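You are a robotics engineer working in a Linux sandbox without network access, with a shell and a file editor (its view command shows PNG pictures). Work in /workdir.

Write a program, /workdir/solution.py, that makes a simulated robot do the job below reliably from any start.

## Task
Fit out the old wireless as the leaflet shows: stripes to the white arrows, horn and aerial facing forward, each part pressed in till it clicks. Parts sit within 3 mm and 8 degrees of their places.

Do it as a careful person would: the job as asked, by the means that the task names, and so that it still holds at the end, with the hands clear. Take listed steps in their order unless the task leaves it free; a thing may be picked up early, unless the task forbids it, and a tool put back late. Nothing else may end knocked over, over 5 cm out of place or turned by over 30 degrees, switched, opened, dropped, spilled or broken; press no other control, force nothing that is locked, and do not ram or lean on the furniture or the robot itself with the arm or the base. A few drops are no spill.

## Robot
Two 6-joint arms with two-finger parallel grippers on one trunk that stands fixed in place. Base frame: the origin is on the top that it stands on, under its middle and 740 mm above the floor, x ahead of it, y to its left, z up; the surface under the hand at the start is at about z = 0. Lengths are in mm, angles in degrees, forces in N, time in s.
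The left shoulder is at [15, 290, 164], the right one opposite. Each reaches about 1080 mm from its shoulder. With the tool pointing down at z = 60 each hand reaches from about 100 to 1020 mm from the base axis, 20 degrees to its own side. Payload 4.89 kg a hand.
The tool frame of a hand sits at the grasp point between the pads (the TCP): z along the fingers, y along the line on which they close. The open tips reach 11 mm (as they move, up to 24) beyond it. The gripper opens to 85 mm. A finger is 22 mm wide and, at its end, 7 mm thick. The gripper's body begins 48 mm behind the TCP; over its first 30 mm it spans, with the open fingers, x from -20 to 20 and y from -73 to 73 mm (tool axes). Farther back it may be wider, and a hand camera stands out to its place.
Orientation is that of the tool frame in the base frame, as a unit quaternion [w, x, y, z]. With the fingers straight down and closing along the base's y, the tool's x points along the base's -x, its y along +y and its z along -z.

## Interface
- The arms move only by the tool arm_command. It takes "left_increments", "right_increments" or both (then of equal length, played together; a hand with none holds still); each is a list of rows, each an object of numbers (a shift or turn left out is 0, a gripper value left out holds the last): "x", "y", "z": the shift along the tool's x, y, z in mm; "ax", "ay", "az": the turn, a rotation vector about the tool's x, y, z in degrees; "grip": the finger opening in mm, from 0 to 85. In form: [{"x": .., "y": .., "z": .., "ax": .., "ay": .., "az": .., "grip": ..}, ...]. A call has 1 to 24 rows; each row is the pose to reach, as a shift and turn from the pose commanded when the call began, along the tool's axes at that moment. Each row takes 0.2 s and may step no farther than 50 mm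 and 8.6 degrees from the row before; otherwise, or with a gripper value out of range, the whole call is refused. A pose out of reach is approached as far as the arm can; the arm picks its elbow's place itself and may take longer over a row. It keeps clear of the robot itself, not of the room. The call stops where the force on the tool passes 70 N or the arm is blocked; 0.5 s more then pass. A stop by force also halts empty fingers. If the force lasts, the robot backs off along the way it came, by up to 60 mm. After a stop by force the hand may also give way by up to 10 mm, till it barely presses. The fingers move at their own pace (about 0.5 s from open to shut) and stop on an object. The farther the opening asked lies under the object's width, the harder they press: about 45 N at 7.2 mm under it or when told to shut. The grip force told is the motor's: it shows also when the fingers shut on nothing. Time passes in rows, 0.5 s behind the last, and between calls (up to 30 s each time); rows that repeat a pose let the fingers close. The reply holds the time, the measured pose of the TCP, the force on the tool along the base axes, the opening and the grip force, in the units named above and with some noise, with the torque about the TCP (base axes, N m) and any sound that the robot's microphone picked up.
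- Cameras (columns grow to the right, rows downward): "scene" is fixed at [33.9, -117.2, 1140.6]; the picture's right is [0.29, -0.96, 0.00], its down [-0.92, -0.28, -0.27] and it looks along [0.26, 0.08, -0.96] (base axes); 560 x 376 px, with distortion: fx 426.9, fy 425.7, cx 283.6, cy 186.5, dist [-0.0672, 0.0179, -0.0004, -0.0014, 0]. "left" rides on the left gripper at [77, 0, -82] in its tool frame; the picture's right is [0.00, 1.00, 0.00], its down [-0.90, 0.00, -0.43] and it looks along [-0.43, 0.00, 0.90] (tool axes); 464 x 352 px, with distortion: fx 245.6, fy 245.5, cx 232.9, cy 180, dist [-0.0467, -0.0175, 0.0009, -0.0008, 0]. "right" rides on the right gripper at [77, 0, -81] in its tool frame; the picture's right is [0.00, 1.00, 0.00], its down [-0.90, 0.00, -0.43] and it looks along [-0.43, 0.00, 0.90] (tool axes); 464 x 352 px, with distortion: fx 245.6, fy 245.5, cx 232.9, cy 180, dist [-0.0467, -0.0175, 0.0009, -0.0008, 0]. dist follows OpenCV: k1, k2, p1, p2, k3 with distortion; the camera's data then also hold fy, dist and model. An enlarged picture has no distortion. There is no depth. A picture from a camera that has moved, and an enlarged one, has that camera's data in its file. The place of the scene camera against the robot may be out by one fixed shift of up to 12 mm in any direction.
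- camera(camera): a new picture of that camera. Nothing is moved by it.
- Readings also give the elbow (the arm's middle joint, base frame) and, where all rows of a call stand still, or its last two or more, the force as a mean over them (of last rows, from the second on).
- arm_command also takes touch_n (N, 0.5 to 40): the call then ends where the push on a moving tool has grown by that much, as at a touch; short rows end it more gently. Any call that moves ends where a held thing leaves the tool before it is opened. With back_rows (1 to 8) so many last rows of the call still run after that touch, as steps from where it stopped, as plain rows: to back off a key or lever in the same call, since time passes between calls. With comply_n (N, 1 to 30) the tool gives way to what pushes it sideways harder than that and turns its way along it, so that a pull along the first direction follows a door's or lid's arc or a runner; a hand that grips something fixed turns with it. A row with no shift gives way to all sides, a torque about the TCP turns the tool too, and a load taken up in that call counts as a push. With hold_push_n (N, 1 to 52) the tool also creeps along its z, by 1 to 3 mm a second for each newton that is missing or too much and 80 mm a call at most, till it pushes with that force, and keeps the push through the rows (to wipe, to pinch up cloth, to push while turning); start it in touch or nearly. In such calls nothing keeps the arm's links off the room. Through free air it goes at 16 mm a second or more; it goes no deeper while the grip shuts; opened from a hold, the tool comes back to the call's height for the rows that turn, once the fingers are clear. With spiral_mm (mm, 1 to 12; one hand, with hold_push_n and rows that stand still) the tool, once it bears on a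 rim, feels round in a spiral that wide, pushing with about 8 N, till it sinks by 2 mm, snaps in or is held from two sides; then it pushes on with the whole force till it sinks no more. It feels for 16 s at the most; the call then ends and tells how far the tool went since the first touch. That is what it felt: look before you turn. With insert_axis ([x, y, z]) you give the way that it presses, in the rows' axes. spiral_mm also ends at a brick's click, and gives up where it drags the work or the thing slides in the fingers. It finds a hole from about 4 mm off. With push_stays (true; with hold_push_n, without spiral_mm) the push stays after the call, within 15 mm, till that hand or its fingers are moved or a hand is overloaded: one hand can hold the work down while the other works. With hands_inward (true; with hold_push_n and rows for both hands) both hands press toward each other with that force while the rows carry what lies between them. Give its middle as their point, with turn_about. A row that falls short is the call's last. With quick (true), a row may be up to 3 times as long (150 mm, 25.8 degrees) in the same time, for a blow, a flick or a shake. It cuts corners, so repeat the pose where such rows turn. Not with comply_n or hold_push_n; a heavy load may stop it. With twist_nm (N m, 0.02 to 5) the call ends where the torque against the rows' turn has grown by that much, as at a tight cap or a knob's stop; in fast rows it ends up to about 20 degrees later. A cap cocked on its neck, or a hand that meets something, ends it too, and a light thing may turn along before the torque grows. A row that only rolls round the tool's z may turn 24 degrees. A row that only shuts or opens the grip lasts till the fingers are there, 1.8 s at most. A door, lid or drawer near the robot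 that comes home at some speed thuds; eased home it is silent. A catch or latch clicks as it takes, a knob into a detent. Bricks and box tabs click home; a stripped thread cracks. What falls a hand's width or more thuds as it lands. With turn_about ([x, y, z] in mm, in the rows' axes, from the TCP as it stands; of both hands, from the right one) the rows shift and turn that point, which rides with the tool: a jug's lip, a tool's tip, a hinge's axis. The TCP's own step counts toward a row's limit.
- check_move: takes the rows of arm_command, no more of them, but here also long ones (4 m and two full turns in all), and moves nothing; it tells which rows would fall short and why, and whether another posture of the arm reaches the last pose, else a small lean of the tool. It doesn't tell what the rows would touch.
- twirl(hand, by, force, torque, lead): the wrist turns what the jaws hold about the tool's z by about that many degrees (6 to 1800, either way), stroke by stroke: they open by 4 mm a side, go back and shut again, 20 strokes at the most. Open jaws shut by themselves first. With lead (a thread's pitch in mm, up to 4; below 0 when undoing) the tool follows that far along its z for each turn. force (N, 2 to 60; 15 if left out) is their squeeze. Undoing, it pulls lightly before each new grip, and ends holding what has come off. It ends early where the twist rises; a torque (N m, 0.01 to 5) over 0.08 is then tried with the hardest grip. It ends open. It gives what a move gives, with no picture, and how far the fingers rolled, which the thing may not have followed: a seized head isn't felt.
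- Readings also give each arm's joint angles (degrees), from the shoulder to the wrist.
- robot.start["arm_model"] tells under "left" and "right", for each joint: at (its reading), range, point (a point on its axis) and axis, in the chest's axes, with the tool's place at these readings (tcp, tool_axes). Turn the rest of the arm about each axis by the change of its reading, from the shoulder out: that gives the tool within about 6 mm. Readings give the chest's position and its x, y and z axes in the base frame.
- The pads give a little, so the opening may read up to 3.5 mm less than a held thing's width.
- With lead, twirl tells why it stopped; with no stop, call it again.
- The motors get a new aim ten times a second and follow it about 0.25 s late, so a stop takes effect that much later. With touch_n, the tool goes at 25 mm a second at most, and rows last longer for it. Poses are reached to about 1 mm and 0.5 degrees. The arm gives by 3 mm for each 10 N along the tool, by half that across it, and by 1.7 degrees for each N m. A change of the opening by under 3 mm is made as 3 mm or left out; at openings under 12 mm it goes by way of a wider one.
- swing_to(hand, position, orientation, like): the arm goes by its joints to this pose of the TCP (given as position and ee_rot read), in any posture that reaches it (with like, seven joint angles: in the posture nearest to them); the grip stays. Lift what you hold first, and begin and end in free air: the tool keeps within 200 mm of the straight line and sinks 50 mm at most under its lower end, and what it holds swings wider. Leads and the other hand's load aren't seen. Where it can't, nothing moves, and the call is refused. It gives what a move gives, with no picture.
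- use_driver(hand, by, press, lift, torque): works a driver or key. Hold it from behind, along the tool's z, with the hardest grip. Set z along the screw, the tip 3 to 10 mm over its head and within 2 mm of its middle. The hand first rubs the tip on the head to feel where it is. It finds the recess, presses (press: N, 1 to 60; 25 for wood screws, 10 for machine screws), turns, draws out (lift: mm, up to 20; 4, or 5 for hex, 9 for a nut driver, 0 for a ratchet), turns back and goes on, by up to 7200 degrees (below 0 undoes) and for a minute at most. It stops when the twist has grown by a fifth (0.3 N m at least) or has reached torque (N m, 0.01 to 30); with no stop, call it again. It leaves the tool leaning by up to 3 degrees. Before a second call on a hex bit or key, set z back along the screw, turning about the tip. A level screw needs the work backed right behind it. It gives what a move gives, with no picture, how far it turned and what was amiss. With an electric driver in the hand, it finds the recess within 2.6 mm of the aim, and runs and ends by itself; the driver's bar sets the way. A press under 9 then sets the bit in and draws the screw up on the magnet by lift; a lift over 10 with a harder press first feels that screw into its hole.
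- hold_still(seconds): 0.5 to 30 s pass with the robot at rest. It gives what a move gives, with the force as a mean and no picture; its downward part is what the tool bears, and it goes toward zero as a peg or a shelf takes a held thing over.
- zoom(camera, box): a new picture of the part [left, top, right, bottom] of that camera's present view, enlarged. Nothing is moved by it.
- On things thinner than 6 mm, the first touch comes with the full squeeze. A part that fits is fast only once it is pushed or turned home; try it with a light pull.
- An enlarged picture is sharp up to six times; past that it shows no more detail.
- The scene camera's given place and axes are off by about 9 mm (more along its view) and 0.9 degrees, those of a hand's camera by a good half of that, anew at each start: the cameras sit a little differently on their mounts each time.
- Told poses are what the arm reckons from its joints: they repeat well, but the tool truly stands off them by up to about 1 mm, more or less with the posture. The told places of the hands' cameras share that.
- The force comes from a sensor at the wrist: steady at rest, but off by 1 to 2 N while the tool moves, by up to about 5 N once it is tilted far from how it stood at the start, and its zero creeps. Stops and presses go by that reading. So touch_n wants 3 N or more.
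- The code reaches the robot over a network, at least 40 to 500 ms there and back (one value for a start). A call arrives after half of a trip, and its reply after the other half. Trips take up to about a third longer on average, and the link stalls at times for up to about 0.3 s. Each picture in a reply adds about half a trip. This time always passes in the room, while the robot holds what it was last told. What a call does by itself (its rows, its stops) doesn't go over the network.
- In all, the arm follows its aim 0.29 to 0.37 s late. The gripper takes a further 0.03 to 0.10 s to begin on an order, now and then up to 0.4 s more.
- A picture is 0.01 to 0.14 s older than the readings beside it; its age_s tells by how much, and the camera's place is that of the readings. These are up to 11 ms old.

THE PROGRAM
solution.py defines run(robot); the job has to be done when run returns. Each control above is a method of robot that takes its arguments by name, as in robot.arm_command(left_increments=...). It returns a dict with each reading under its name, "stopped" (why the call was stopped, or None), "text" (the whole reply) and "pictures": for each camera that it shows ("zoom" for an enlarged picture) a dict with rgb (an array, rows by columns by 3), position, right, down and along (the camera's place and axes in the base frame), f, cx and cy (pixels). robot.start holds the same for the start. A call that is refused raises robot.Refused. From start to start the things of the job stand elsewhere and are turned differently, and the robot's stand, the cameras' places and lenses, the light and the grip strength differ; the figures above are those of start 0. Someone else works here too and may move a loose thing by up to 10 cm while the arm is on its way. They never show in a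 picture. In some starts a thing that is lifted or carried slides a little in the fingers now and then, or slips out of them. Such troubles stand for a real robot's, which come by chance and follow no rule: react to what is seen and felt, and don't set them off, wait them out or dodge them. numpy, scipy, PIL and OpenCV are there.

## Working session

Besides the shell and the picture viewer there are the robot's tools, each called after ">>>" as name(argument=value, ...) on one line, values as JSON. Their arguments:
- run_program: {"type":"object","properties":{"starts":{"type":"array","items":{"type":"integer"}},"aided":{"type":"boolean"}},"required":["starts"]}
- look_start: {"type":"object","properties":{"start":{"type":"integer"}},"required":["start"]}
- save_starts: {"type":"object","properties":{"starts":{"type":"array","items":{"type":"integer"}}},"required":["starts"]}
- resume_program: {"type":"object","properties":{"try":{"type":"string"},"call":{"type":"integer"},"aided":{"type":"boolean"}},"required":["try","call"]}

Start 0 reads:
time_s: 0.0
left_position: [550.0, 108.5, 310.0]
left_ee_rot: [0.001, 0.0, 1.0, 0.0]
left_wrist_force: [0.0, 0.0, 0.0]
left_torque: [0.0, 0.0, 0.0]
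left_width: 85.1
left_finger_force: 0.1
left_joint angles: [19.1, 10.0, 0.0, 84.4, 94.5, 90.0, 19.1]
left_elbow: [128.1, 389.1, 582.9]
right_position: [453.2, -330.1, 379.6]
right_ee_rot: [0.0, -0.001, 1.0, 0.001]
right_wrist_force: [0.0, 0.0, 0.0]
right_torque: [0.0, 0.0, 0.0]
right_width: 85.1
right_finger_force: 0.1
right_joint angles: [-6.6, -14.9, 0.0, 98.0, 83.1, 89.9, -6.7]
right_elbow: [-47.9, -400.1, 575.0]
chest position: [0.0, -0.1, 163.9]
chest axes: [[1.0, 0.0, 0.0], [0.0, 1.0, 0.0], [0.0, 0.0, 1.0]]
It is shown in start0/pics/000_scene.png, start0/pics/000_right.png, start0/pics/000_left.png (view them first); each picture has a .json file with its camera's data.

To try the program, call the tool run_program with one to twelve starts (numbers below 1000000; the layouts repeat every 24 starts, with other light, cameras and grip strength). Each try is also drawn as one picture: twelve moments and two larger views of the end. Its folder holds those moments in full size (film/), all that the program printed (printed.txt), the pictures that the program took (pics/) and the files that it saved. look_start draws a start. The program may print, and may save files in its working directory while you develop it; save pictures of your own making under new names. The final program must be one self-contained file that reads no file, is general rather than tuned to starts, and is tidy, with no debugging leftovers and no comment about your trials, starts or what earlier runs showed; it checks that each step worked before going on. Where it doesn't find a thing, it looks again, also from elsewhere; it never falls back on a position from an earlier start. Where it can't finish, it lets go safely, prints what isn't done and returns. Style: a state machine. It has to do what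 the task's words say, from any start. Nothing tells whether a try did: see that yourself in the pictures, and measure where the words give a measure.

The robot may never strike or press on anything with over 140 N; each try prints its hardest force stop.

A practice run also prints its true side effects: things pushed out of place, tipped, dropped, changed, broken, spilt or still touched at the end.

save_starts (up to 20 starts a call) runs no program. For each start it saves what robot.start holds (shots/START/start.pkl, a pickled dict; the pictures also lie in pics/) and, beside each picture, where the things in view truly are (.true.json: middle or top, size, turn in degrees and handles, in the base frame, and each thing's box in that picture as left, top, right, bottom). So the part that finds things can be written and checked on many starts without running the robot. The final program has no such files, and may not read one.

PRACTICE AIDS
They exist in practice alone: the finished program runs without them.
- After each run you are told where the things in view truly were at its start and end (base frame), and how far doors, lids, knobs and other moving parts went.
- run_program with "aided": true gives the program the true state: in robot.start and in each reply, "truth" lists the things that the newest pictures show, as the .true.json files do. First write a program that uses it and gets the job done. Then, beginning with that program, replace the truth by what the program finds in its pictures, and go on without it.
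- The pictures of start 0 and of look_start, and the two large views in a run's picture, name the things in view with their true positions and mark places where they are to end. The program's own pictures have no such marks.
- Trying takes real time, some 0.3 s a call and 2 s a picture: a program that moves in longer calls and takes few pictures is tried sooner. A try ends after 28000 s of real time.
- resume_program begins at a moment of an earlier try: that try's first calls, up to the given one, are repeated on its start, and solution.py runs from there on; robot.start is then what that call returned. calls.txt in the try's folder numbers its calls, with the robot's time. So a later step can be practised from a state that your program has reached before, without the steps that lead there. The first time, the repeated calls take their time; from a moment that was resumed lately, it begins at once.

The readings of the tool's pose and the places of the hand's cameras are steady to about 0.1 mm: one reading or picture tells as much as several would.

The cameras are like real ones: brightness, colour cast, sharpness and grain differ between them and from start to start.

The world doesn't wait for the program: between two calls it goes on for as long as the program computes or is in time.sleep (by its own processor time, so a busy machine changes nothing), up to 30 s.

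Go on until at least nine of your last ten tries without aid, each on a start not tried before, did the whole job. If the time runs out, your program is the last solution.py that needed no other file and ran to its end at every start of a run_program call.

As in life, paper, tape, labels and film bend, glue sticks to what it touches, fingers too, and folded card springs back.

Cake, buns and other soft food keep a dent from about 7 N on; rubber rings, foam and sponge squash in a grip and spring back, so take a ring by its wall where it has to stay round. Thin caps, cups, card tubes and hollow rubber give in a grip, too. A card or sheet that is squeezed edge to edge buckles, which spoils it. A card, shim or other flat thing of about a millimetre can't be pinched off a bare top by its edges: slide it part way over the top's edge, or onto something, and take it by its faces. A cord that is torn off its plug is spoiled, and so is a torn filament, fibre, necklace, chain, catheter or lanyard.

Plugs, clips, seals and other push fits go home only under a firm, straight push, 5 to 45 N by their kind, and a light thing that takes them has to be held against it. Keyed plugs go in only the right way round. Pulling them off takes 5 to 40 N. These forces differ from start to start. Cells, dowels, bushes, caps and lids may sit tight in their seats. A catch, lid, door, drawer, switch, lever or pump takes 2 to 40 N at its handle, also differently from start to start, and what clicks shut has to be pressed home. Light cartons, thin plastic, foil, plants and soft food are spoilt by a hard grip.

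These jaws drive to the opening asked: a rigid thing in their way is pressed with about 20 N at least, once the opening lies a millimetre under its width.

```bash
cd /workdir; ls -laR . | head -50; cat start0/pics/*.json; nproc; python3 -c "import cv2,scipy,numpy;print(cv2.__version__,scipy.__version__,numpy.__version__)"; pip list 2>/dev/null
```

```text
.:
total 16
drwxr-xr-x  4 agent agent 4096 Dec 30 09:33 .
drwxr-xr-x 22 root  root  4096 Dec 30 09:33 ..
drwxr-xr-x  2 agent agent 4096 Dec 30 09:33 pics
drwxr-xr-x  3 agent agent 4096 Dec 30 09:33 start0

./pics:
total 8
drwxr-xr-x 2 agent agent 4096 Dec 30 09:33 .
drwxr-xr-x 4 agent agent 4096 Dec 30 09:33 ..

./start0:
total 12
drwxr-xr-x 3 agent agent 4096 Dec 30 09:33 .
drwxr-xr-x 4 agent agent 4096 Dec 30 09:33 ..
drwxr-xr-x 2 agent agent 4096 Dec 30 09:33 pics

./start0/pics:
total 832
drwxr-xr-x 2 agent agent   4096 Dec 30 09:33 .
drwxr-xr-x 3 agent agent   4096 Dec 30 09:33 ..
-rw-r--r-- 1 agent agent    268 Jan  1  1970 000_left.json
-rw-r--r-- 1 agent agent 252064 Jan  1  1970 000_left.png
-rw-r--r-- 1 agent agent    273 Jan  1  1970 000_right.json
-rw-r--r-- 1 agent agent 259882 Jan  1  1970 000_right.png
-rw-r--r-- 1 agent agent    275 Jan  1  1970 000_scene.json
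-rw-r--r-- 1 agent agent 312706 Jan  1  1970 000_scene.png
{"position": [473.3, 108.5, 391.2], "right": [0.0002, 1.0, -0.002], "down": [0.9029, 0.0007, 0.43], "along": [0.43, -0.0019, -0.9029], "f": 245.6, "cx": 232.9, "cy": 180.0, "fy": 245.5, "dist": [-0.0467, -0.0175, 0.0009, -0.0008, 0], "model": "radial", "age_s": 0.088}{"position": [376.1, -330.3, 461.2], "right": [-0.0012, 1.0, 0.0011], "down": [0.9032, 0.0006, 0.4292], "along": [0.4292, 0.0014, -0.9032], "f": 245.6, "cx": 232.9, "cy": 180.0, "fy": 245.5, "dist": [-0.0467, -0.0175, 0.0009, -0.0008, 0], "model": "radial", "age_s": 0.098}{"position": [33.9, -117.2, 1140.6], "right": [0.2923, -0.9563, 0.0], "down": [-0.9214, -0.2816, -0.2677], "along": [0.256, 0.0782, -0.9635], "f": 426.9, "cx": 283.6, "cy": 186.5, "fy": 425.7, "dist": [-0.0672, 0.0179, -0.0004, -0.0014, 0], "model": "radial", "age_s": 0.088}2
4.12.0 1.16.1 2.3.5
```

View /workdir/start0/pics/000_scene.png

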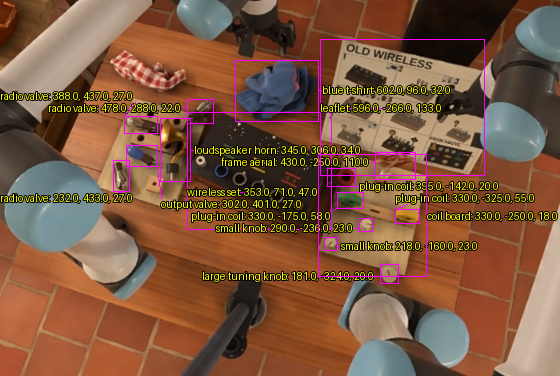

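View /workdir/start0/pics/000_left.png

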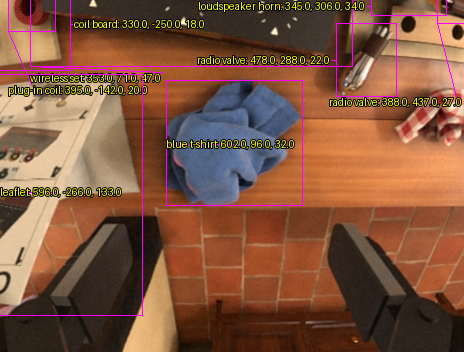

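View /workdir/start0/pics/000_right.png

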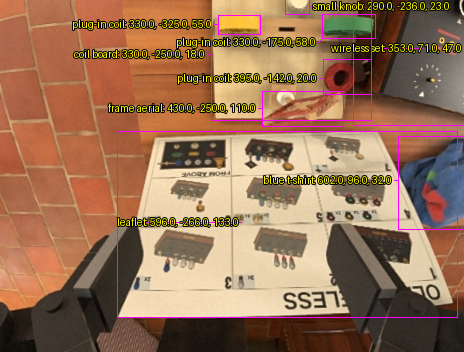

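>>> save_starts(starts=[0,1,2,3,4,5,6,7,8,9,10,11])

```text
shots/0: start.pkl, pics/000_scene.true.json, pics/000_right.true.json, pics/000_left.true.json
shots/1: start.pkl, pics/000_scene.true.json, pics/000_right.true.json, pics/000_left.true.json
shots/2: start.pkl, pics/000_scene.true.json, pics/000_right.true.json, pics/000_left.true.json
shots/3: start.pkl, pics/000_scene.true.json, pics/000_right.true.json, pics/000_left.true.json
shots/4: start.pkl, pics/000_scene.true.json, pics/000_right.true.json, pics/000_left.true.json
shots/5: start.pkl, pics/000_scene.true.json, pics/000_right.true.json, pics/000_left.true.json
shots/6: start.pkl, pics/000_scene.true.json, pics/000_right.true.json, pics/000_left.true.json
shots/7: start.pkl, pics/000_scene.true.json, pics/000_right.true.json, pics/000_left.true.json
shots/8: start.pkl, pics/000_scene.true.json, pics/000_right.true.json, pics/000_left.true.json
shots/9: start.pkl, pics/000_scene.true.json, pics/000_right.true.json, pics/000_left.true.json
shots/10: start.pkl, pics/000_scene.true.json, pics/000_right.true.json, pics/000_left.true.json
shots/11: start.pkl, pics/000_scene.true.json, pics/000_right.true.json, pics/000_left.true.json
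```

```bash
cd /workdir; cat > solution.py <<'E'
import numpy as np
from PIL import Image
def run(robot):
    print({k:v for k,v in robot.start.items() if k!='pictures'})
    for b in ([320,35,490,180],[325,35,410,110],[400,35,490,110],[325,100,410,175],[400,100,490,175],[180,105,330,235],[95,95,215,205],[315,150,435,290]):
        r=robot.zoom(camera='scene',box=b)
        print(r['text'], {k:(v if k!='rgb' else v.shape) for k,v in r['pictures']['zoom'].items()})
    for b in ([130,130,290,225],[260,130,420,225],[120,210,290,320],[260,210,440,320],[200,0,380,130]):
        r=robot.zoom(camera='right',box=b)
E
```

```text
(no output)
```

>>> run_program(starts=[0], aided=true)

```text
start 0: the program ran to its end; ended at 4 s after 13 calls; force stops 0; side effects: none; picture: runs/002_start0/film.png
truly, at the start (base frame, mm): wireless set middle [353.0, 71.0, 47.0], turned 81.0 degrees; radio valve middle [478.0, 288.0, 22.0], turned 59.0 degrees; radio valve middle [388.0, 437.0, 27.0], turned -26.0 degrees; radio valve middle [232.0, 433.0, 27.0], turned 101.0 degrees; output valve middle [302.0, 401.0, 27.0], turned -39.0 degrees; plug-in coil middle [395.0, -142.0, 20.0], turned 22.0 degrees; plug-in coil middle [330.0, -325.0, 55.0], turned -90.0 degrees; plug-in coil middle [330.0, -175.0, 58.0], turned -90.0 degrees; small knob middle [290.0, -236.0, 23.0], turned -3.0 degrees; large tuning knob middle [181.0, -324.0, 20.0], turned 120.0 degrees; small knob middle [218.0, -160.0, 23.0], turned -106.0 degrees; loudspeaker horn middle [345.0, 306.0, 34.0], turned -89.0 degrees; frame aerial middle [430.0, -250.0, 110.0], turned -70.0 degrees; blue t-shirt middle [602.0, 96.0, 32.0], its own corners (two of the hem, then the upper outer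 ends) [[681.0, 100.0, 1.0], [609.0, 92.0, 1.0], [553.0, 194.0, 1.0], [657.0, 19.0, 1.0]], the middle of its top edge [518.0, 118.0, 5.0], 20% lying open; leaflet middle [596.0, -266.0, 133.0], turned -88.0 degrees; coil board middle [330.0, -250.0, 18.0], turned -90.0 degrees
truly, at the end (base frame, mm): wireless set middle [353.0, 71.0, 47.0], turned 81.0 degrees; radio valve middle [478.0, 288.0, 22.0], turned 59.0 degrees; radio valve middle [388.0, 437.0, 27.0], turned -26.0 degrees; radio valve middle [232.0, 433.0, 27.0], turned 101.0 degrees; output valve middle [302.0, 401.0, 27.0], turned -39.0 degrees; plug-in coil middle [395.0, -142.0, 20.0], turned 22.0 degrees; plug-in coil middle [330.0, -325.0, 55.0], turned -90.0 degrees; plug-in coil middle [330.0, -175.0, 58.0], turned -90.0 degrees; small knob middle [290.0, -236.0, 23.0], turned -3.0 degrees; large tuning knob middle [181.0, -324.0, 20.0], turned 120.0 degrees; small knob middle [218.0, -160.0, 23.0], turned -106.0 degrees; loudspeaker horn middle [345.0, 306.0, 34.0], turned -89.0 degrees; frame aerial middle [430.0, -250.0, 110.0], turned -70.0 degrees; blue t-shirt middle [602.0, 96.0, 32.0], its own corners (two of the hem, then the upper outer ends) [[681.0, 100.0, 1.0], [609.0, 92.0, 1.0], [553.0, 194.0, 1.0], [657.0, 19.0, 1.0]], the middle of its top edge [518.0, 118.0, 5.0], 20% lying open; leaflet middle [596.0, -266.0, 133.0], turned -88.0 degrees; coil board middle [330.0, -250.0, 18.0], turned -90.0 degrees
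.0, -0.0015, -0.0001], [-0.0015, 1.0, 0.0023], [0.0001, 0.0023, -1.0]]}}}
2.52 times; it has an f, cx and cy of its own {'position': array([  33.9, -117.2, 1140.6]), 'right': array([ 0.2923, -0.9563,  0.    ]), 'down': array([-0.9214, -0.2816, -0.2677]), 'along': array([ 0.256 ,  0.0782, -0.9635]), 'f': 1075.0, 'cx': -32.6, 'cy': 391.7, 'age_s': 0.098, 'rgb': (375, 560, 3)}
4.86 times; it has an f, cx and cy of its own {'position': array([  33.9, -117.2, 1140.6]), 'right': array([ 0.2923, -0.9563,  0.    ]), 'down': array([-0.9214, -0.2816, -0.2677]), 'along': array([ 0.256 ,  0.0782, -0.9635]), 'f': 2075.8, 'cx': -133.2, 'cy': 749.5, 'age_s': 0.092, 'rgb': (375, 560, 3)}
4.79 times; it has an f, cx and cy of its own {'position': array([  33.9, -117.2, 1140.6]), 'right': array([ 0.2923, -0.9563,  0.    ]), 'down': array([-0.9214, -0.2816, -0.2677]), 'along': array([ 0.256 ,  0.0782, -0.9635]), 'f': 2046.7, 'cx': -509.0, 'cy': 746.0, 'age_s': 0.095, 'rgb': (375, 560, 3)}
4.94 times; it has an f, cx and cy of its own {'position': array([  33.9, -117.2, 1140.6]), 'right': array([ 0.2923, -0.9563,  0.    ]), 'down': array([-0.9214, -0.2816, -0.2677]), 'along': array([ 0.256 ,  0.0782, -0.9635]), 'f': 2108.2, 'cx': -137.6, 'cy': 432.1, 'age_s': 0.112, 'rgb': (375, 560, 3)}
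4.89 times; it has an f, cx and cy of its own {'position': array([  33.9, -117.2, 1140.6]), 'right': array([ 0.2923, -0.9563,  0.    ]), 'down': array([-0.9214, -0.2816, -0.2677]), 'along': array([ 0.256 ,  0.0782, -0.9635]), 'f': 2087.3, 'cx': -521.3, 'cy': 432.0, 'age_s': 0.092, 'rgb': (375, 560, 3)}
2.86 times; it has an f, cx and cy of its own {'position': array([  33.9, -117.2, 1140.6]), 'right': array([ 0.2923, -0.9563,  0.    ]), 'down': array([-0.9214, -0.2816, -0.2677]), 'along': array([ 0.256 ,  0.0782, -0.9635]), 'f': 1222.7, 'cx': 362.2, 'cy': 235.4, 'age_s': 0.115, 'rgb': (375, 560, 3)}
3.36 times; it has an f, cx and cy of its own {'position': array([  33.9, -117.2, 1140.6]), 'right': array([ 0.2923, -0.9563,  0.    ]), 'down': array([-0.9214, -0.2816, -0.2677]), 'along': array([ 0.256 ,  0.0782, -0.9635]), 'f': 1433.6, 'cx': 716.1, 'cy': 312.3, 'age_s': 0.102, 'rgb': (375, 560, 3)}
2.64 times; it has an f, cx and cy of its own {'position': array([  33.9, -117.2, 1140.6]), 'right': array([ 0.2923, -0.9563,  0.    ]), 'down': array([-0.9214, -0.2816, -0.2677]), 'along': array([ 0.256 ,  0.0782, -0.9635]), 'f': 1127.5, 'cx': 35.5, 'cy': 97.5, 'age_s': 0.086, 'rgb': (375, 560, 3)}
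```

```bash
cd /workdir; ls -R runs | head -60; cat runs/002_start0/printed.txt | head -c 9000; echo; cat shots/0/pics/000_scene.true.json
```

```text
runs:
002_start0

runs/002_start0:
calls.txt
film
film.png
pics
printed.txt
solution.py

runs/002_start0/film:
00_0s.png
01_0s.png
02_0s.png
03_0s.png
04_0s.png
05_0s.png
06_4s.png
07_4s.png
08_4s.png
09_4s.png
10_4s.png
11_4s.png

runs/002_start0/pics:
000_left.json
000_left.png
000_right.json
000_right.png
000_scene.json
000_scene.png
001_zoom.json
001_zoom.png
002_zoom.json
002_zoom.png
003_zoom.json
003_zoom.png
004_zoom.json
004_zoom.png
005_zoom.json
005_zoom.png
006_zoom.json
006_zoom.png
007_zoom.json
007_zoom.png
008_zoom.json
008_zoom.png
009_zoom.json
009_zoom.png
010_zoom.json
010_zoom.png
011_zoom.json
011_zoom.png
012_zoom.json
012_zoom.png
013_zoom.json
013_zoom.png
{'stopped': None, 'text': 'time_s: 0.0\nleft_position: [550.0, 108.5, 310.0]\nleft_ee_rot: [0.001, 0.0, 1.0, 0.0]\nleft_wrist_force: [0.0, 0.0, 0.0]\nleft_torque: [0.0, 0.0, 0.0]\nleft_width: 85.1\nleft_finger_force: 0.1\nleft_joint angles: [19.1, 10.0, 0.0, 84.4, 94.5, 90.0, 19.1]\nleft_elbow: [128.1, 389.1, 582.9]\nright_position: [453.2, -330.1, 379.6]\nright_ee_rot: [0.0, -0.001, 1.0, 0.001]\nright_wrist_force: [0.0, 0.0, 0.0]\nright_torque: [0.0, 0.0, 0.0]\nright_width: 85.1\nright_finger_force: 0.1\nright_joint angles: [-6.6, -14.9, 0.0, 98.0, 83.1, 89.9, -6.7]\nright_elbow: [-47.9, -400.1, 575.0]\nchest position: [0.0, -0.1, 163.9]\nchest axes: [[1.0, 0.0, 0.0], [0.0, 1.0, 0.0], [0.0, 0.0, 1.0]]', 'time_s': 0.0, 'left_position': [550.0, 108.5, 310.0], 'left_ee_rot': [0.001, 0.0, 1.0, 0.0], 'left_wrist_force': [0.0, 0.0, 0.0], 'left_torque': [0.0, 0.0, 0.0], 'left_width': 85.1, 'left_finger_force': 0.1, 'left_joint angles': [19.1, 10.0, 0.0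, 84.4, 94.5, 90.0, 19.1], 'left_elbow': [128.1, 389.1, 582.9], 'right_position': [453.2, -330.1, 379.6], 'right_ee_rot': [0.0, -0.001, 1.0, 0.001], 'right_wrist_force': [0.0, 0.0, 0.0], 'right_torque': [0.0, 0.0, 0.0], 'right_width': 85.1, 'right_finger_force': 0.1, 'right_joint angles': [-6.6, -14.9, 0.0, 98.0, 83.1, 89.9, -6.7], 'right_elbow': [-47.9, -400.1, 575.0], 'chest position': [0.0, -0.1, 163.9], 'chest axes': [[1.0, 0.0, 0.0], [0.0, 1.0, 0.0], [0.0, 0.0, 1.0]], 'truth': [{'name': 'wireless set', 'centre': [353.0, 71.0, 47.0], 'size': [336.0, 194.0, 94.0], 'yaw': 81.0, 'tilt': 0, 'foot_top_z': [0.0, 94.0]}, {'name': 'radio valve', 'centre': [478.0, 288.0, 22.0], 'size': [35.0, 35.0, 95.0], 'yaw': 59.0, 'tilt': 102, 'foot_top_z': [-11.0, 56.0]}, {'name': 'radio valve', 'centre': [388.0, 437.0, 27.0], 'size': [35.0, 35.0, 95.0], 'yaw': -26.0, 'tilt': 86, 'foot_top_z': [4.0, 51.0]}, {'name': 'radio valve', 'centre': [232.0, 433.0, 27.0], 'size': [35.0, 35.0, 95.0], 'yaw': 101.0, 'tilt': 86, 'foot_top_z': [4.0, 51.0]}, {'name': 'output valve', 'centre': [302.0, 401.0, 27.0], 'size': [35.0, 35.0, 95.0], 'yaw': -39.0, 'tilt': 86, 'foot_top_z': [4.0, 51.0]}, {'name': 'plug-in coil', 'centre': [395.0, -142.0, 20.0], 'size': [48.0, 16.0, 73.0], 'yaw': 22.0, 'tilt': 91, 'foot_top_z': [11.0, 28.0]}, {'name': 'plug-in coil', 'centre': [330.0, -325.0, 55.0], 'size': [56.0, 16.0, 81.0], 'yaw': -90.0, 'tilt': 0, 'foot_top_z': [14.0, 95.0]}, {'name': 'plug-in coil', 'centre': [330.0, -175.0, 58.0], 'size': [64.0, 16.0, 89.0], 'yaw': -90.0, 'tilt': 0, 'foot_top_z': [14.0, 103.0]}, {'name': 'small knob', 'centre': [290.0, -236.0, 23.0], 'size': [32.0, 32.0, 22.0], 'yaw': -3.0, 'tilt': 0, 'foot_top_z': [12.0, 34.0]}, {'name': 'large tuning knob', 'centre': [181.0, -324.0, 20.0],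 'size': [44.0, 44.0, 22.0], 'yaw': 120.0, 'tilt': 28, 'foot_top_z': [-4.0, 44.0]}, {'name': 'small knob', 'centre': [218.0, -160.0, 23.0], 'size': [32.0, 32.0, 22.0], 'yaw': -106.0, 'tilt': 0, 'foot_top_z': [12.0, 34.0]}, {'name': 'loudspeaker horn', 'centre': [345.0, 306.0, 34.0], 'size': [84.0, 78.0, 170.0], 'yaw': -89.0, 'tilt': 79, 'foot_top_z': [-37.0, 105.0]}, {'name': 'frame aerial', 'centre': [430.0, -250.0, 110.0], 'size': [96.0, 22.0, 188.0], 'yaw': -70.0, 'tilt': 0, 'foot_top_z': [16.0, 204.0]}, {'name': 'blue t-shirt', 'centre': [602.0, 96.0, 32.0], 'corners': [[673.0, -4.0, 4.0], [703.0, 45.0, 4.0], [555.0, 213.0, 8.0], [503.0, 140.0, 2.0]], 'top_z': 111.0, 'own_corners': [[681.0, 100.0, 1.0], [609.0, 92.0, 1.0], [553.0, 194.0, 1.0], [657.0, 19.0, 1.0]], 'lies_open': 0.2, 'neck': [518.0, 118.0, 5.0]}, {'name': 'leaflet', 'centre': [596.0, -266.0, 133.0], 'size': [420.0, 193.0, 265.0], 'yaw': -88.0, 'tilt': 0, 'foot_top_z': [0.0, 265.0]}, {'name': 'coil board', 'centre': [330.0, -250.0, 18.0], 'size': [230.0, 280.0, 36.0], 'yaw': -90.0, 'tilt': 0, 'foot_top_z': [0.0, 36.0]}], 'arm_model': {'left': {'at': [19.1, 10.04, 0.0, 84.41, 94.51, 89.99, 19.11], 'range': [[-170.0, 170.0], [-95.0, 112.0], [0.0, 0.0], [2.0, 164.0], [-66.0, 273.0], [-170.0, 170.0], [-175.0, 175.0]], 'point': [[60.0, 420.0, 0.0], [14.8, 289.6, 0.0], [14.8, 289.6, 0.0], [127.7, 389.1, 418.5], [497.0, 261.3, 388.2], [455.4, 141.3, 388.2], [550.0, 108.5, 288.3]], 'axis': [[0.0, 0.0, -1.0], [0.3272, 0.9449, 0.0], [0.0, 0.0, 0.0], [0.3272, 0.9449, 0.0], [-0.3272, -0.9449, 0.0], [0.9449, -0.3272, 0.0011], [-0.001, 0.0004, 1.0]], 'slides': [False, False, False, False, False, False, False], 'tcp': [550.2, 108.4, 146.2], 'tool_axes': [[-1.0, -0.0002, -0.001], [-0.0002, 1.0, -0.0004], [0.001, -0.0004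, -1.0]]}, 'right': {'at': [-6.63, -14.9, 0.0, 98.04, 83.13, 89.87, -6.72], 'range': [[-170.0, 170.0], [-95.0, 112.0], [0.0, 0.0], [2.0, 164.0], [-66.0, 273.0], [-170.0, 170.0], [-175.0, 175.0]], 'point': [[60.0, -420.0, 0.0], [75.9, -282.9, 0.0], [75.9, -282.9, 0.0], [-47.7, -400.4, 410.7], [338.8, -445.4, 457.6], [353.5, -319.2, 457.6], [452.9, -330.6, 357.5]], 'axis': [[0.0, 0.0, 1.0], [0.1155, 0.9933, 0.0], [0.0, 0.0, 0.0], [0.1155, 0.9933, 0.0], [-0.1155, -0.9933, 0.0], [-0.9933, 0.1155, 0.0002], [0.0001, 0.0023, -1.0]], 'slides': [False, False, False, False, False, False, False], 'tcp': [452.9, -330.2, 215.5], 'tool_axes': [[-1.0, -0.0015, -0.0001], [-0.0015, 1.0, 0.0023], [0.0001, 0.0023, -1.0]]}}}
2.52 times; it has an f, cx and cy of its own {'position': array([  33.9, -117.2, 1140.6]), 'right': array([ 0.2923, -0.9563,  0.    ]), 'down': array([-0.9214, -0.2816, -0.2677]), 'along': array([ 0.256 ,  0.0782, -0.9635]), 'f': 1075.0, 'cx': -32.6, 'cy': 391.7, 'age_s': 0.098, 'rgb': (375, 560, 3)}
4.86 times; it has an f, cx and cy of its own {'position': array([  33.9, -117.2, 1140.6]), 'right': array([ 0.2923, -0.9563,  0.    ]), 'down': array([-0.9214, -0.2816, -0.2677]), 'along': array([ 0.256 ,  0.0782, -0.9635]), 'f': 2075.8, 'cx': -133.2, 'cy': 749.5, 'age_s': 0.092, 'rgb': (375, 560, 3)}
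4.79 times; it has an f, cx and cy of its own {'position': array([  33.9, -117.2, 1140.6]), 'right': array([ 0.2923, -0.9563,  0.    ]), 'down': array([-0.9214, -0.2816, -0.2677]), 'along': array([ 0.256 ,  0.0782, -0.9635]), 'f': 2046.7, 'cx': -509.0, 'cy': 746.0, 'age_s': 0.095, 'rgb': (375, 560, 3)}
4.94 times; it has an f, cx and cy of its own {'position': array([  33.9, -117.2, 1140.6]), 'right': array([ 0.2923, -0.9563,  0.    ]), 'down': array([-0.9214, -0.2816, -0.2677]), 'along': array([ 0.256 ,  0.0782, -0.9635]), 'f': 2108.2, 'cx': -137.6, 'cy': 432.1, 'age_s': 0.112, 'rgb': (375, 560, 3)}
4.89 times; it has an f, cx and cy of its own {'position': array([  33.9, -117.2, 1140.6]), 'right': array([ 0.2923, -0.9563,  0.    ]), 'down': array([-0.9214, -0.2816, -0.2677]), 'along': array([ 0.256 ,  0.0782, -0.9635]), 'f': 2087.3, 'cx': -521.3, 'cy': 432.0, 'age_s': 0.092, 'rgb': (375, 560, 3)}
2.86 times; it has an f, cx and cy of its own {'position': array([  33.9, -117.2, 1140.6]), 'right': array([ 0.2923, -0.9563,  0.    ]), 'down': array([-0.9214, -0.2816, -0.2677]), 'along': array([ 0.256 ,  0.0782, -0.9635]), 'f': 1222.7, 'cx': 362.2, 'cy': 235.4, 'age_s': 0.115, 'rgb': (375, 560, 3)}
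3.36 times; it has an f, cx and cy of its own {'position': array([  33.9, -117.2, 1140.6]), 'right': array([ 0.2923, -0.9563,  0.    ]), 'down': array([-0.9214, -0.2816, -0.2677]), 'along': array([ 0.256 ,  0.0782, -0.9635]), 'f': 1433.6, 'cx': 716.1, 'cy': 312.3, 'age_s': 0.102, 'rgb': (375, 560, 3)}
2.64 times; it has an f, cx and cy of its own {'position': array([  33.9, -117.2, 1140.6]), 'right': array([ 0.2923, -0.9563,  0.    ]), 'down': array([-0.9214, -0.2816, -0.2677]), 'along': array([ 0.256 ,  0.0782, -0.9635]), 'f': 1127.5, 'cx': 35.5, 'cy': 97.5, 'age_s': 0.086, 'rgb': (375, 560, 3)}

{"time_s": 0.0, "things": [{"name": "wireless set", "centre": [353.0, 71.0, 47.0], "size": [336.0, 194.0, 94.0], "yaw": 81.0, "tilt": 0, "foot_top_z": [0.0, 94.0], "box": [187, 112, 331, 229]}, {"name": "radio valve", "centre": [478.0, 288.0, 22.0], "size": [35.0, 35.0, 95.0], "yaw": 59.0, "tilt": 102, "foot_top_z": [-11.0, 56.0], "box": [187, 99, 213, 123]}, {"name": "radio valve", "centre": [388.0, 437.0, 27.0], "size": [35.0, 35.0, 95.0], "yaw": -26.0, "tilt": 86, "foot_top_z": [4.0, 51.0], "box": [124, 116, 157, 133]}, {"name": "radio valve", "centre": [232.0, 433.0, 27.0], "size": [35.0, 35.0, 95.0], "yaw": 101.0, "tilt": 86, "foot_top_z": [4.0, 51.0], "box": [113, 160, 129, 191]}, {"name": "output valve", "centre": [302.0, 401.0, 27.0], "size": [35.0, 35.0, 95.0], "yaw": -39.0, "tilt": 86, "foot_top_z": [4.0, 51.0], "box": [126, 145, 157, 166]}, {"name": "plug-in coil", "centre": [395.0, -142.0, 20.0], "size": [48.0, 16.0, 73.0], "yaw": 22.0, "tilt": 91, "foot_top_z": [11.0, 28.0], "box": [327, 168, 355, 186]}, {"name": "plug-in coil", "centre": [330.0, -325.0, 55.0], "size": [56.0, 16.0, 81.0], "yaw": -90.0, "tilt": 0, "foot_top_z": [14.0, 95.0], "box": [395, 209, 419, 223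]}, {"name": "plug-in coil", "centre": [330.0, -175.0, 58.0], "size": [64.0, 16.0, 89.0], "yaw": -90.0, "tilt": 0, "foot_top_z": [14.0, 103.0], "box": [337, 192, 363, 208]}, {"name": "small knob", "centre": [290.0, -236.0, 23.0], "size": [32.0, 32.0, 22.0], "yaw": -3.0, "tilt": 0, "foot_top_z": [12.0, 34.0], "box": [359, 218, 372, 231]}, {"name": "large tuning knob", "centre": [181.0, -324.0, 20.0], "size": [44.0, 44.0, 22.0], "yaw": 120.0, "tilt": 28, "foot_top_z": [-4.0, 44.0], "box": [380, 264, 398, 283]}, {"name": "small knob", "centre": [218.0, -160.0, 23.0], "size": [32.0, 32.0, 22.0], "yaw": -106.0, "tilt": 0, "foot_top_z": [12.0, 34.0], "box": [324, 237, 337, 250]}, {"name": "loudspeaker horn", "centre": [345.0, 306.0, 34.0], "size": [84.0, 78.0, 170.0], "yaw": -89.0, "tilt": 79, "foot_top_z": [-37.0, 105.0], "box": [160, 118, 190, 181]}, {"name": "frame aerial", "centre": [430.0, -250.0, 110.0], "size": [96.0, 22.0, 188.0], "yaw": -70.0, "tilt": 0, "foot_top_z": [16.0, 204.0], "box": [375, 152, 415, 179]}, {"name": "blue t-shirt", "centre": [602.0, 96.0, 32.0], "corners": [[673.0, -4.0, 4.0], [703.0, 45.0, 4.0], [555.0, 213.0, 8.0], [503.0, 140.0, 2.0]], "top_z": 111.0, "own_corners": [[681.0, 100.0, 1.0], [609.0, 92.0, 1.0], [553.0, 194.0, 1.0], [657.0, 19.0, 1.0]], "lies_open": 0.2, "neck": [518.0, 118.0, 5.0], "box": [235, 60, 318, 121]}, {"name": "leaflet", "centre": [596.0, -266.0, 133.0], "size": [420.0, 193.0, 265.0], "yaw": -88.0, "tilt": 0, "foot_top_z": [0.0, 265.0], "box": [320, 39, 484, 175]}, {"name": "coil board", "centre": [330.0, -250.0, 18.0], "size": [230.0, 280.0, 36.0], "yaw": -90.0, "tilt": 0, "foot_top_z": [0.0, 36.0], "box": [318, 154, 426, 276]}]}
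```

View /workdir/runs/002_start0/film.png

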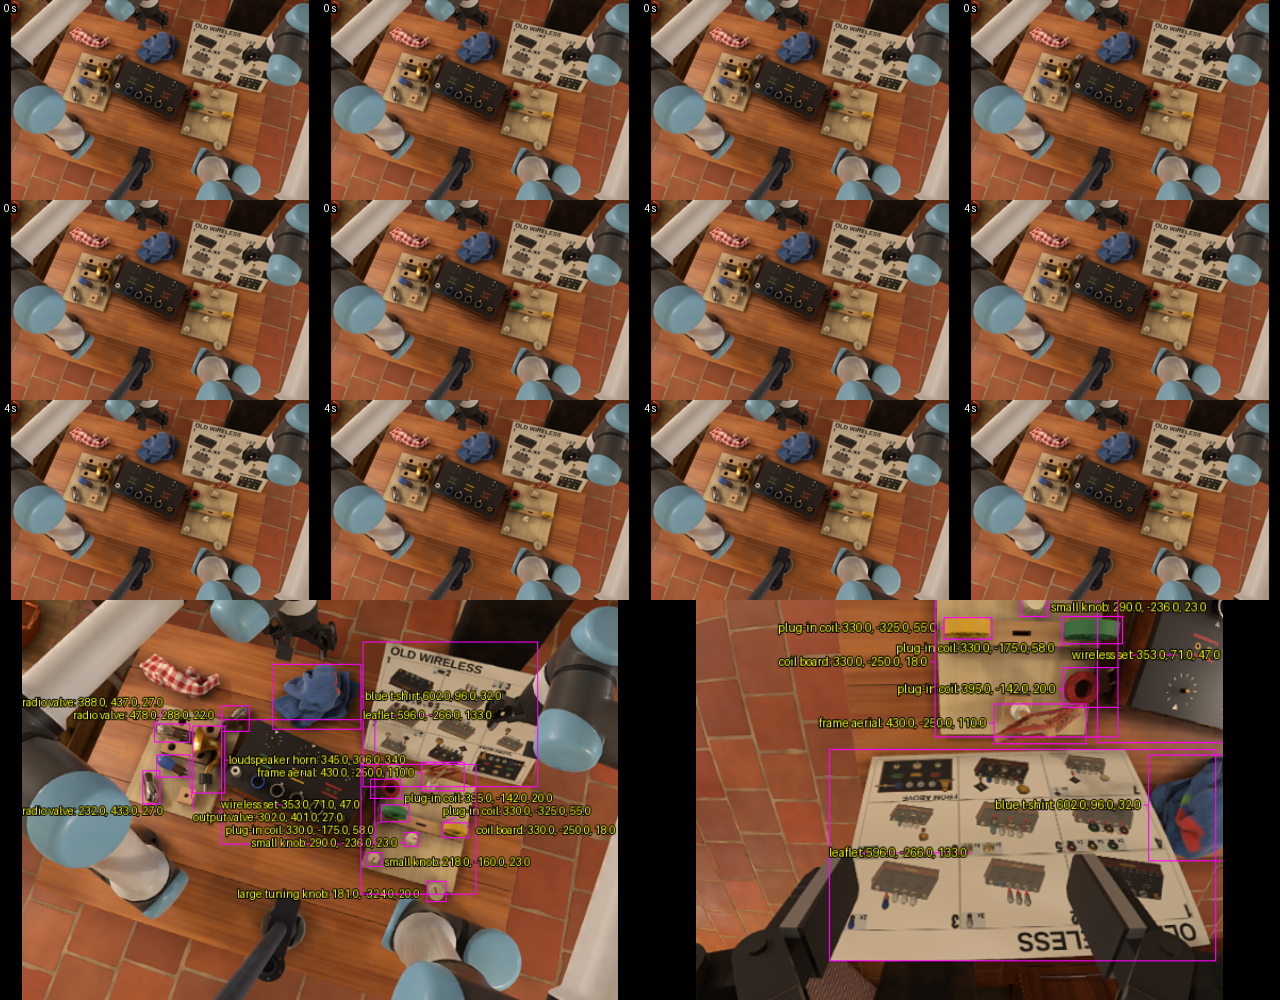

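```bash
cd /workdir; cat > mont.py <<'E'
import sys
from PIL import Image
def mont(files,out,cols=2,scale=1,rot=0):
    ims=[Image.open(f).convert('RGB') if isinstance(f,str) else Image.fromarray(f) for f in files]
    if rot: ims=[i.rotate(rot,expand=True) for i in ims]
    ims=[i.resize((int(i.width*scale),int(i.height*scale)),Image.LANCZOS) for i in ims]
    w=max(i.width for i in ims);h=max(i.height for i in ims)
    rows=(len(ims)+cols-1)//cols
    M=Image.new('RGB',(w*cols,h*rows))
    for k,i in enumerate(ims): M.paste(i,((k%cols)*w,(k//cols)*h))
    M.save(out)
if __name__=='__main__':
    mont(sys.argv[5:],sys.argv[1],int(sys.argv[2]),float(sys.argv[3]),int(sys.argv[4]))
E
mkdir -p v; P=runs/002_start0/pics; python3 mont.py v/a.png 2 1.4 0 $P/00[2345]_zoom.png; python3 mont.py v/b.png 2 1.4 0 $P/00[1678]_zoom.png;  python3 mont.py v/c.png 2 1.6 180 $P/012_zoom.png $P/011_zoom.png $P/010_zoom.png $P/009_zoom.png
```

```text
(no output)
```

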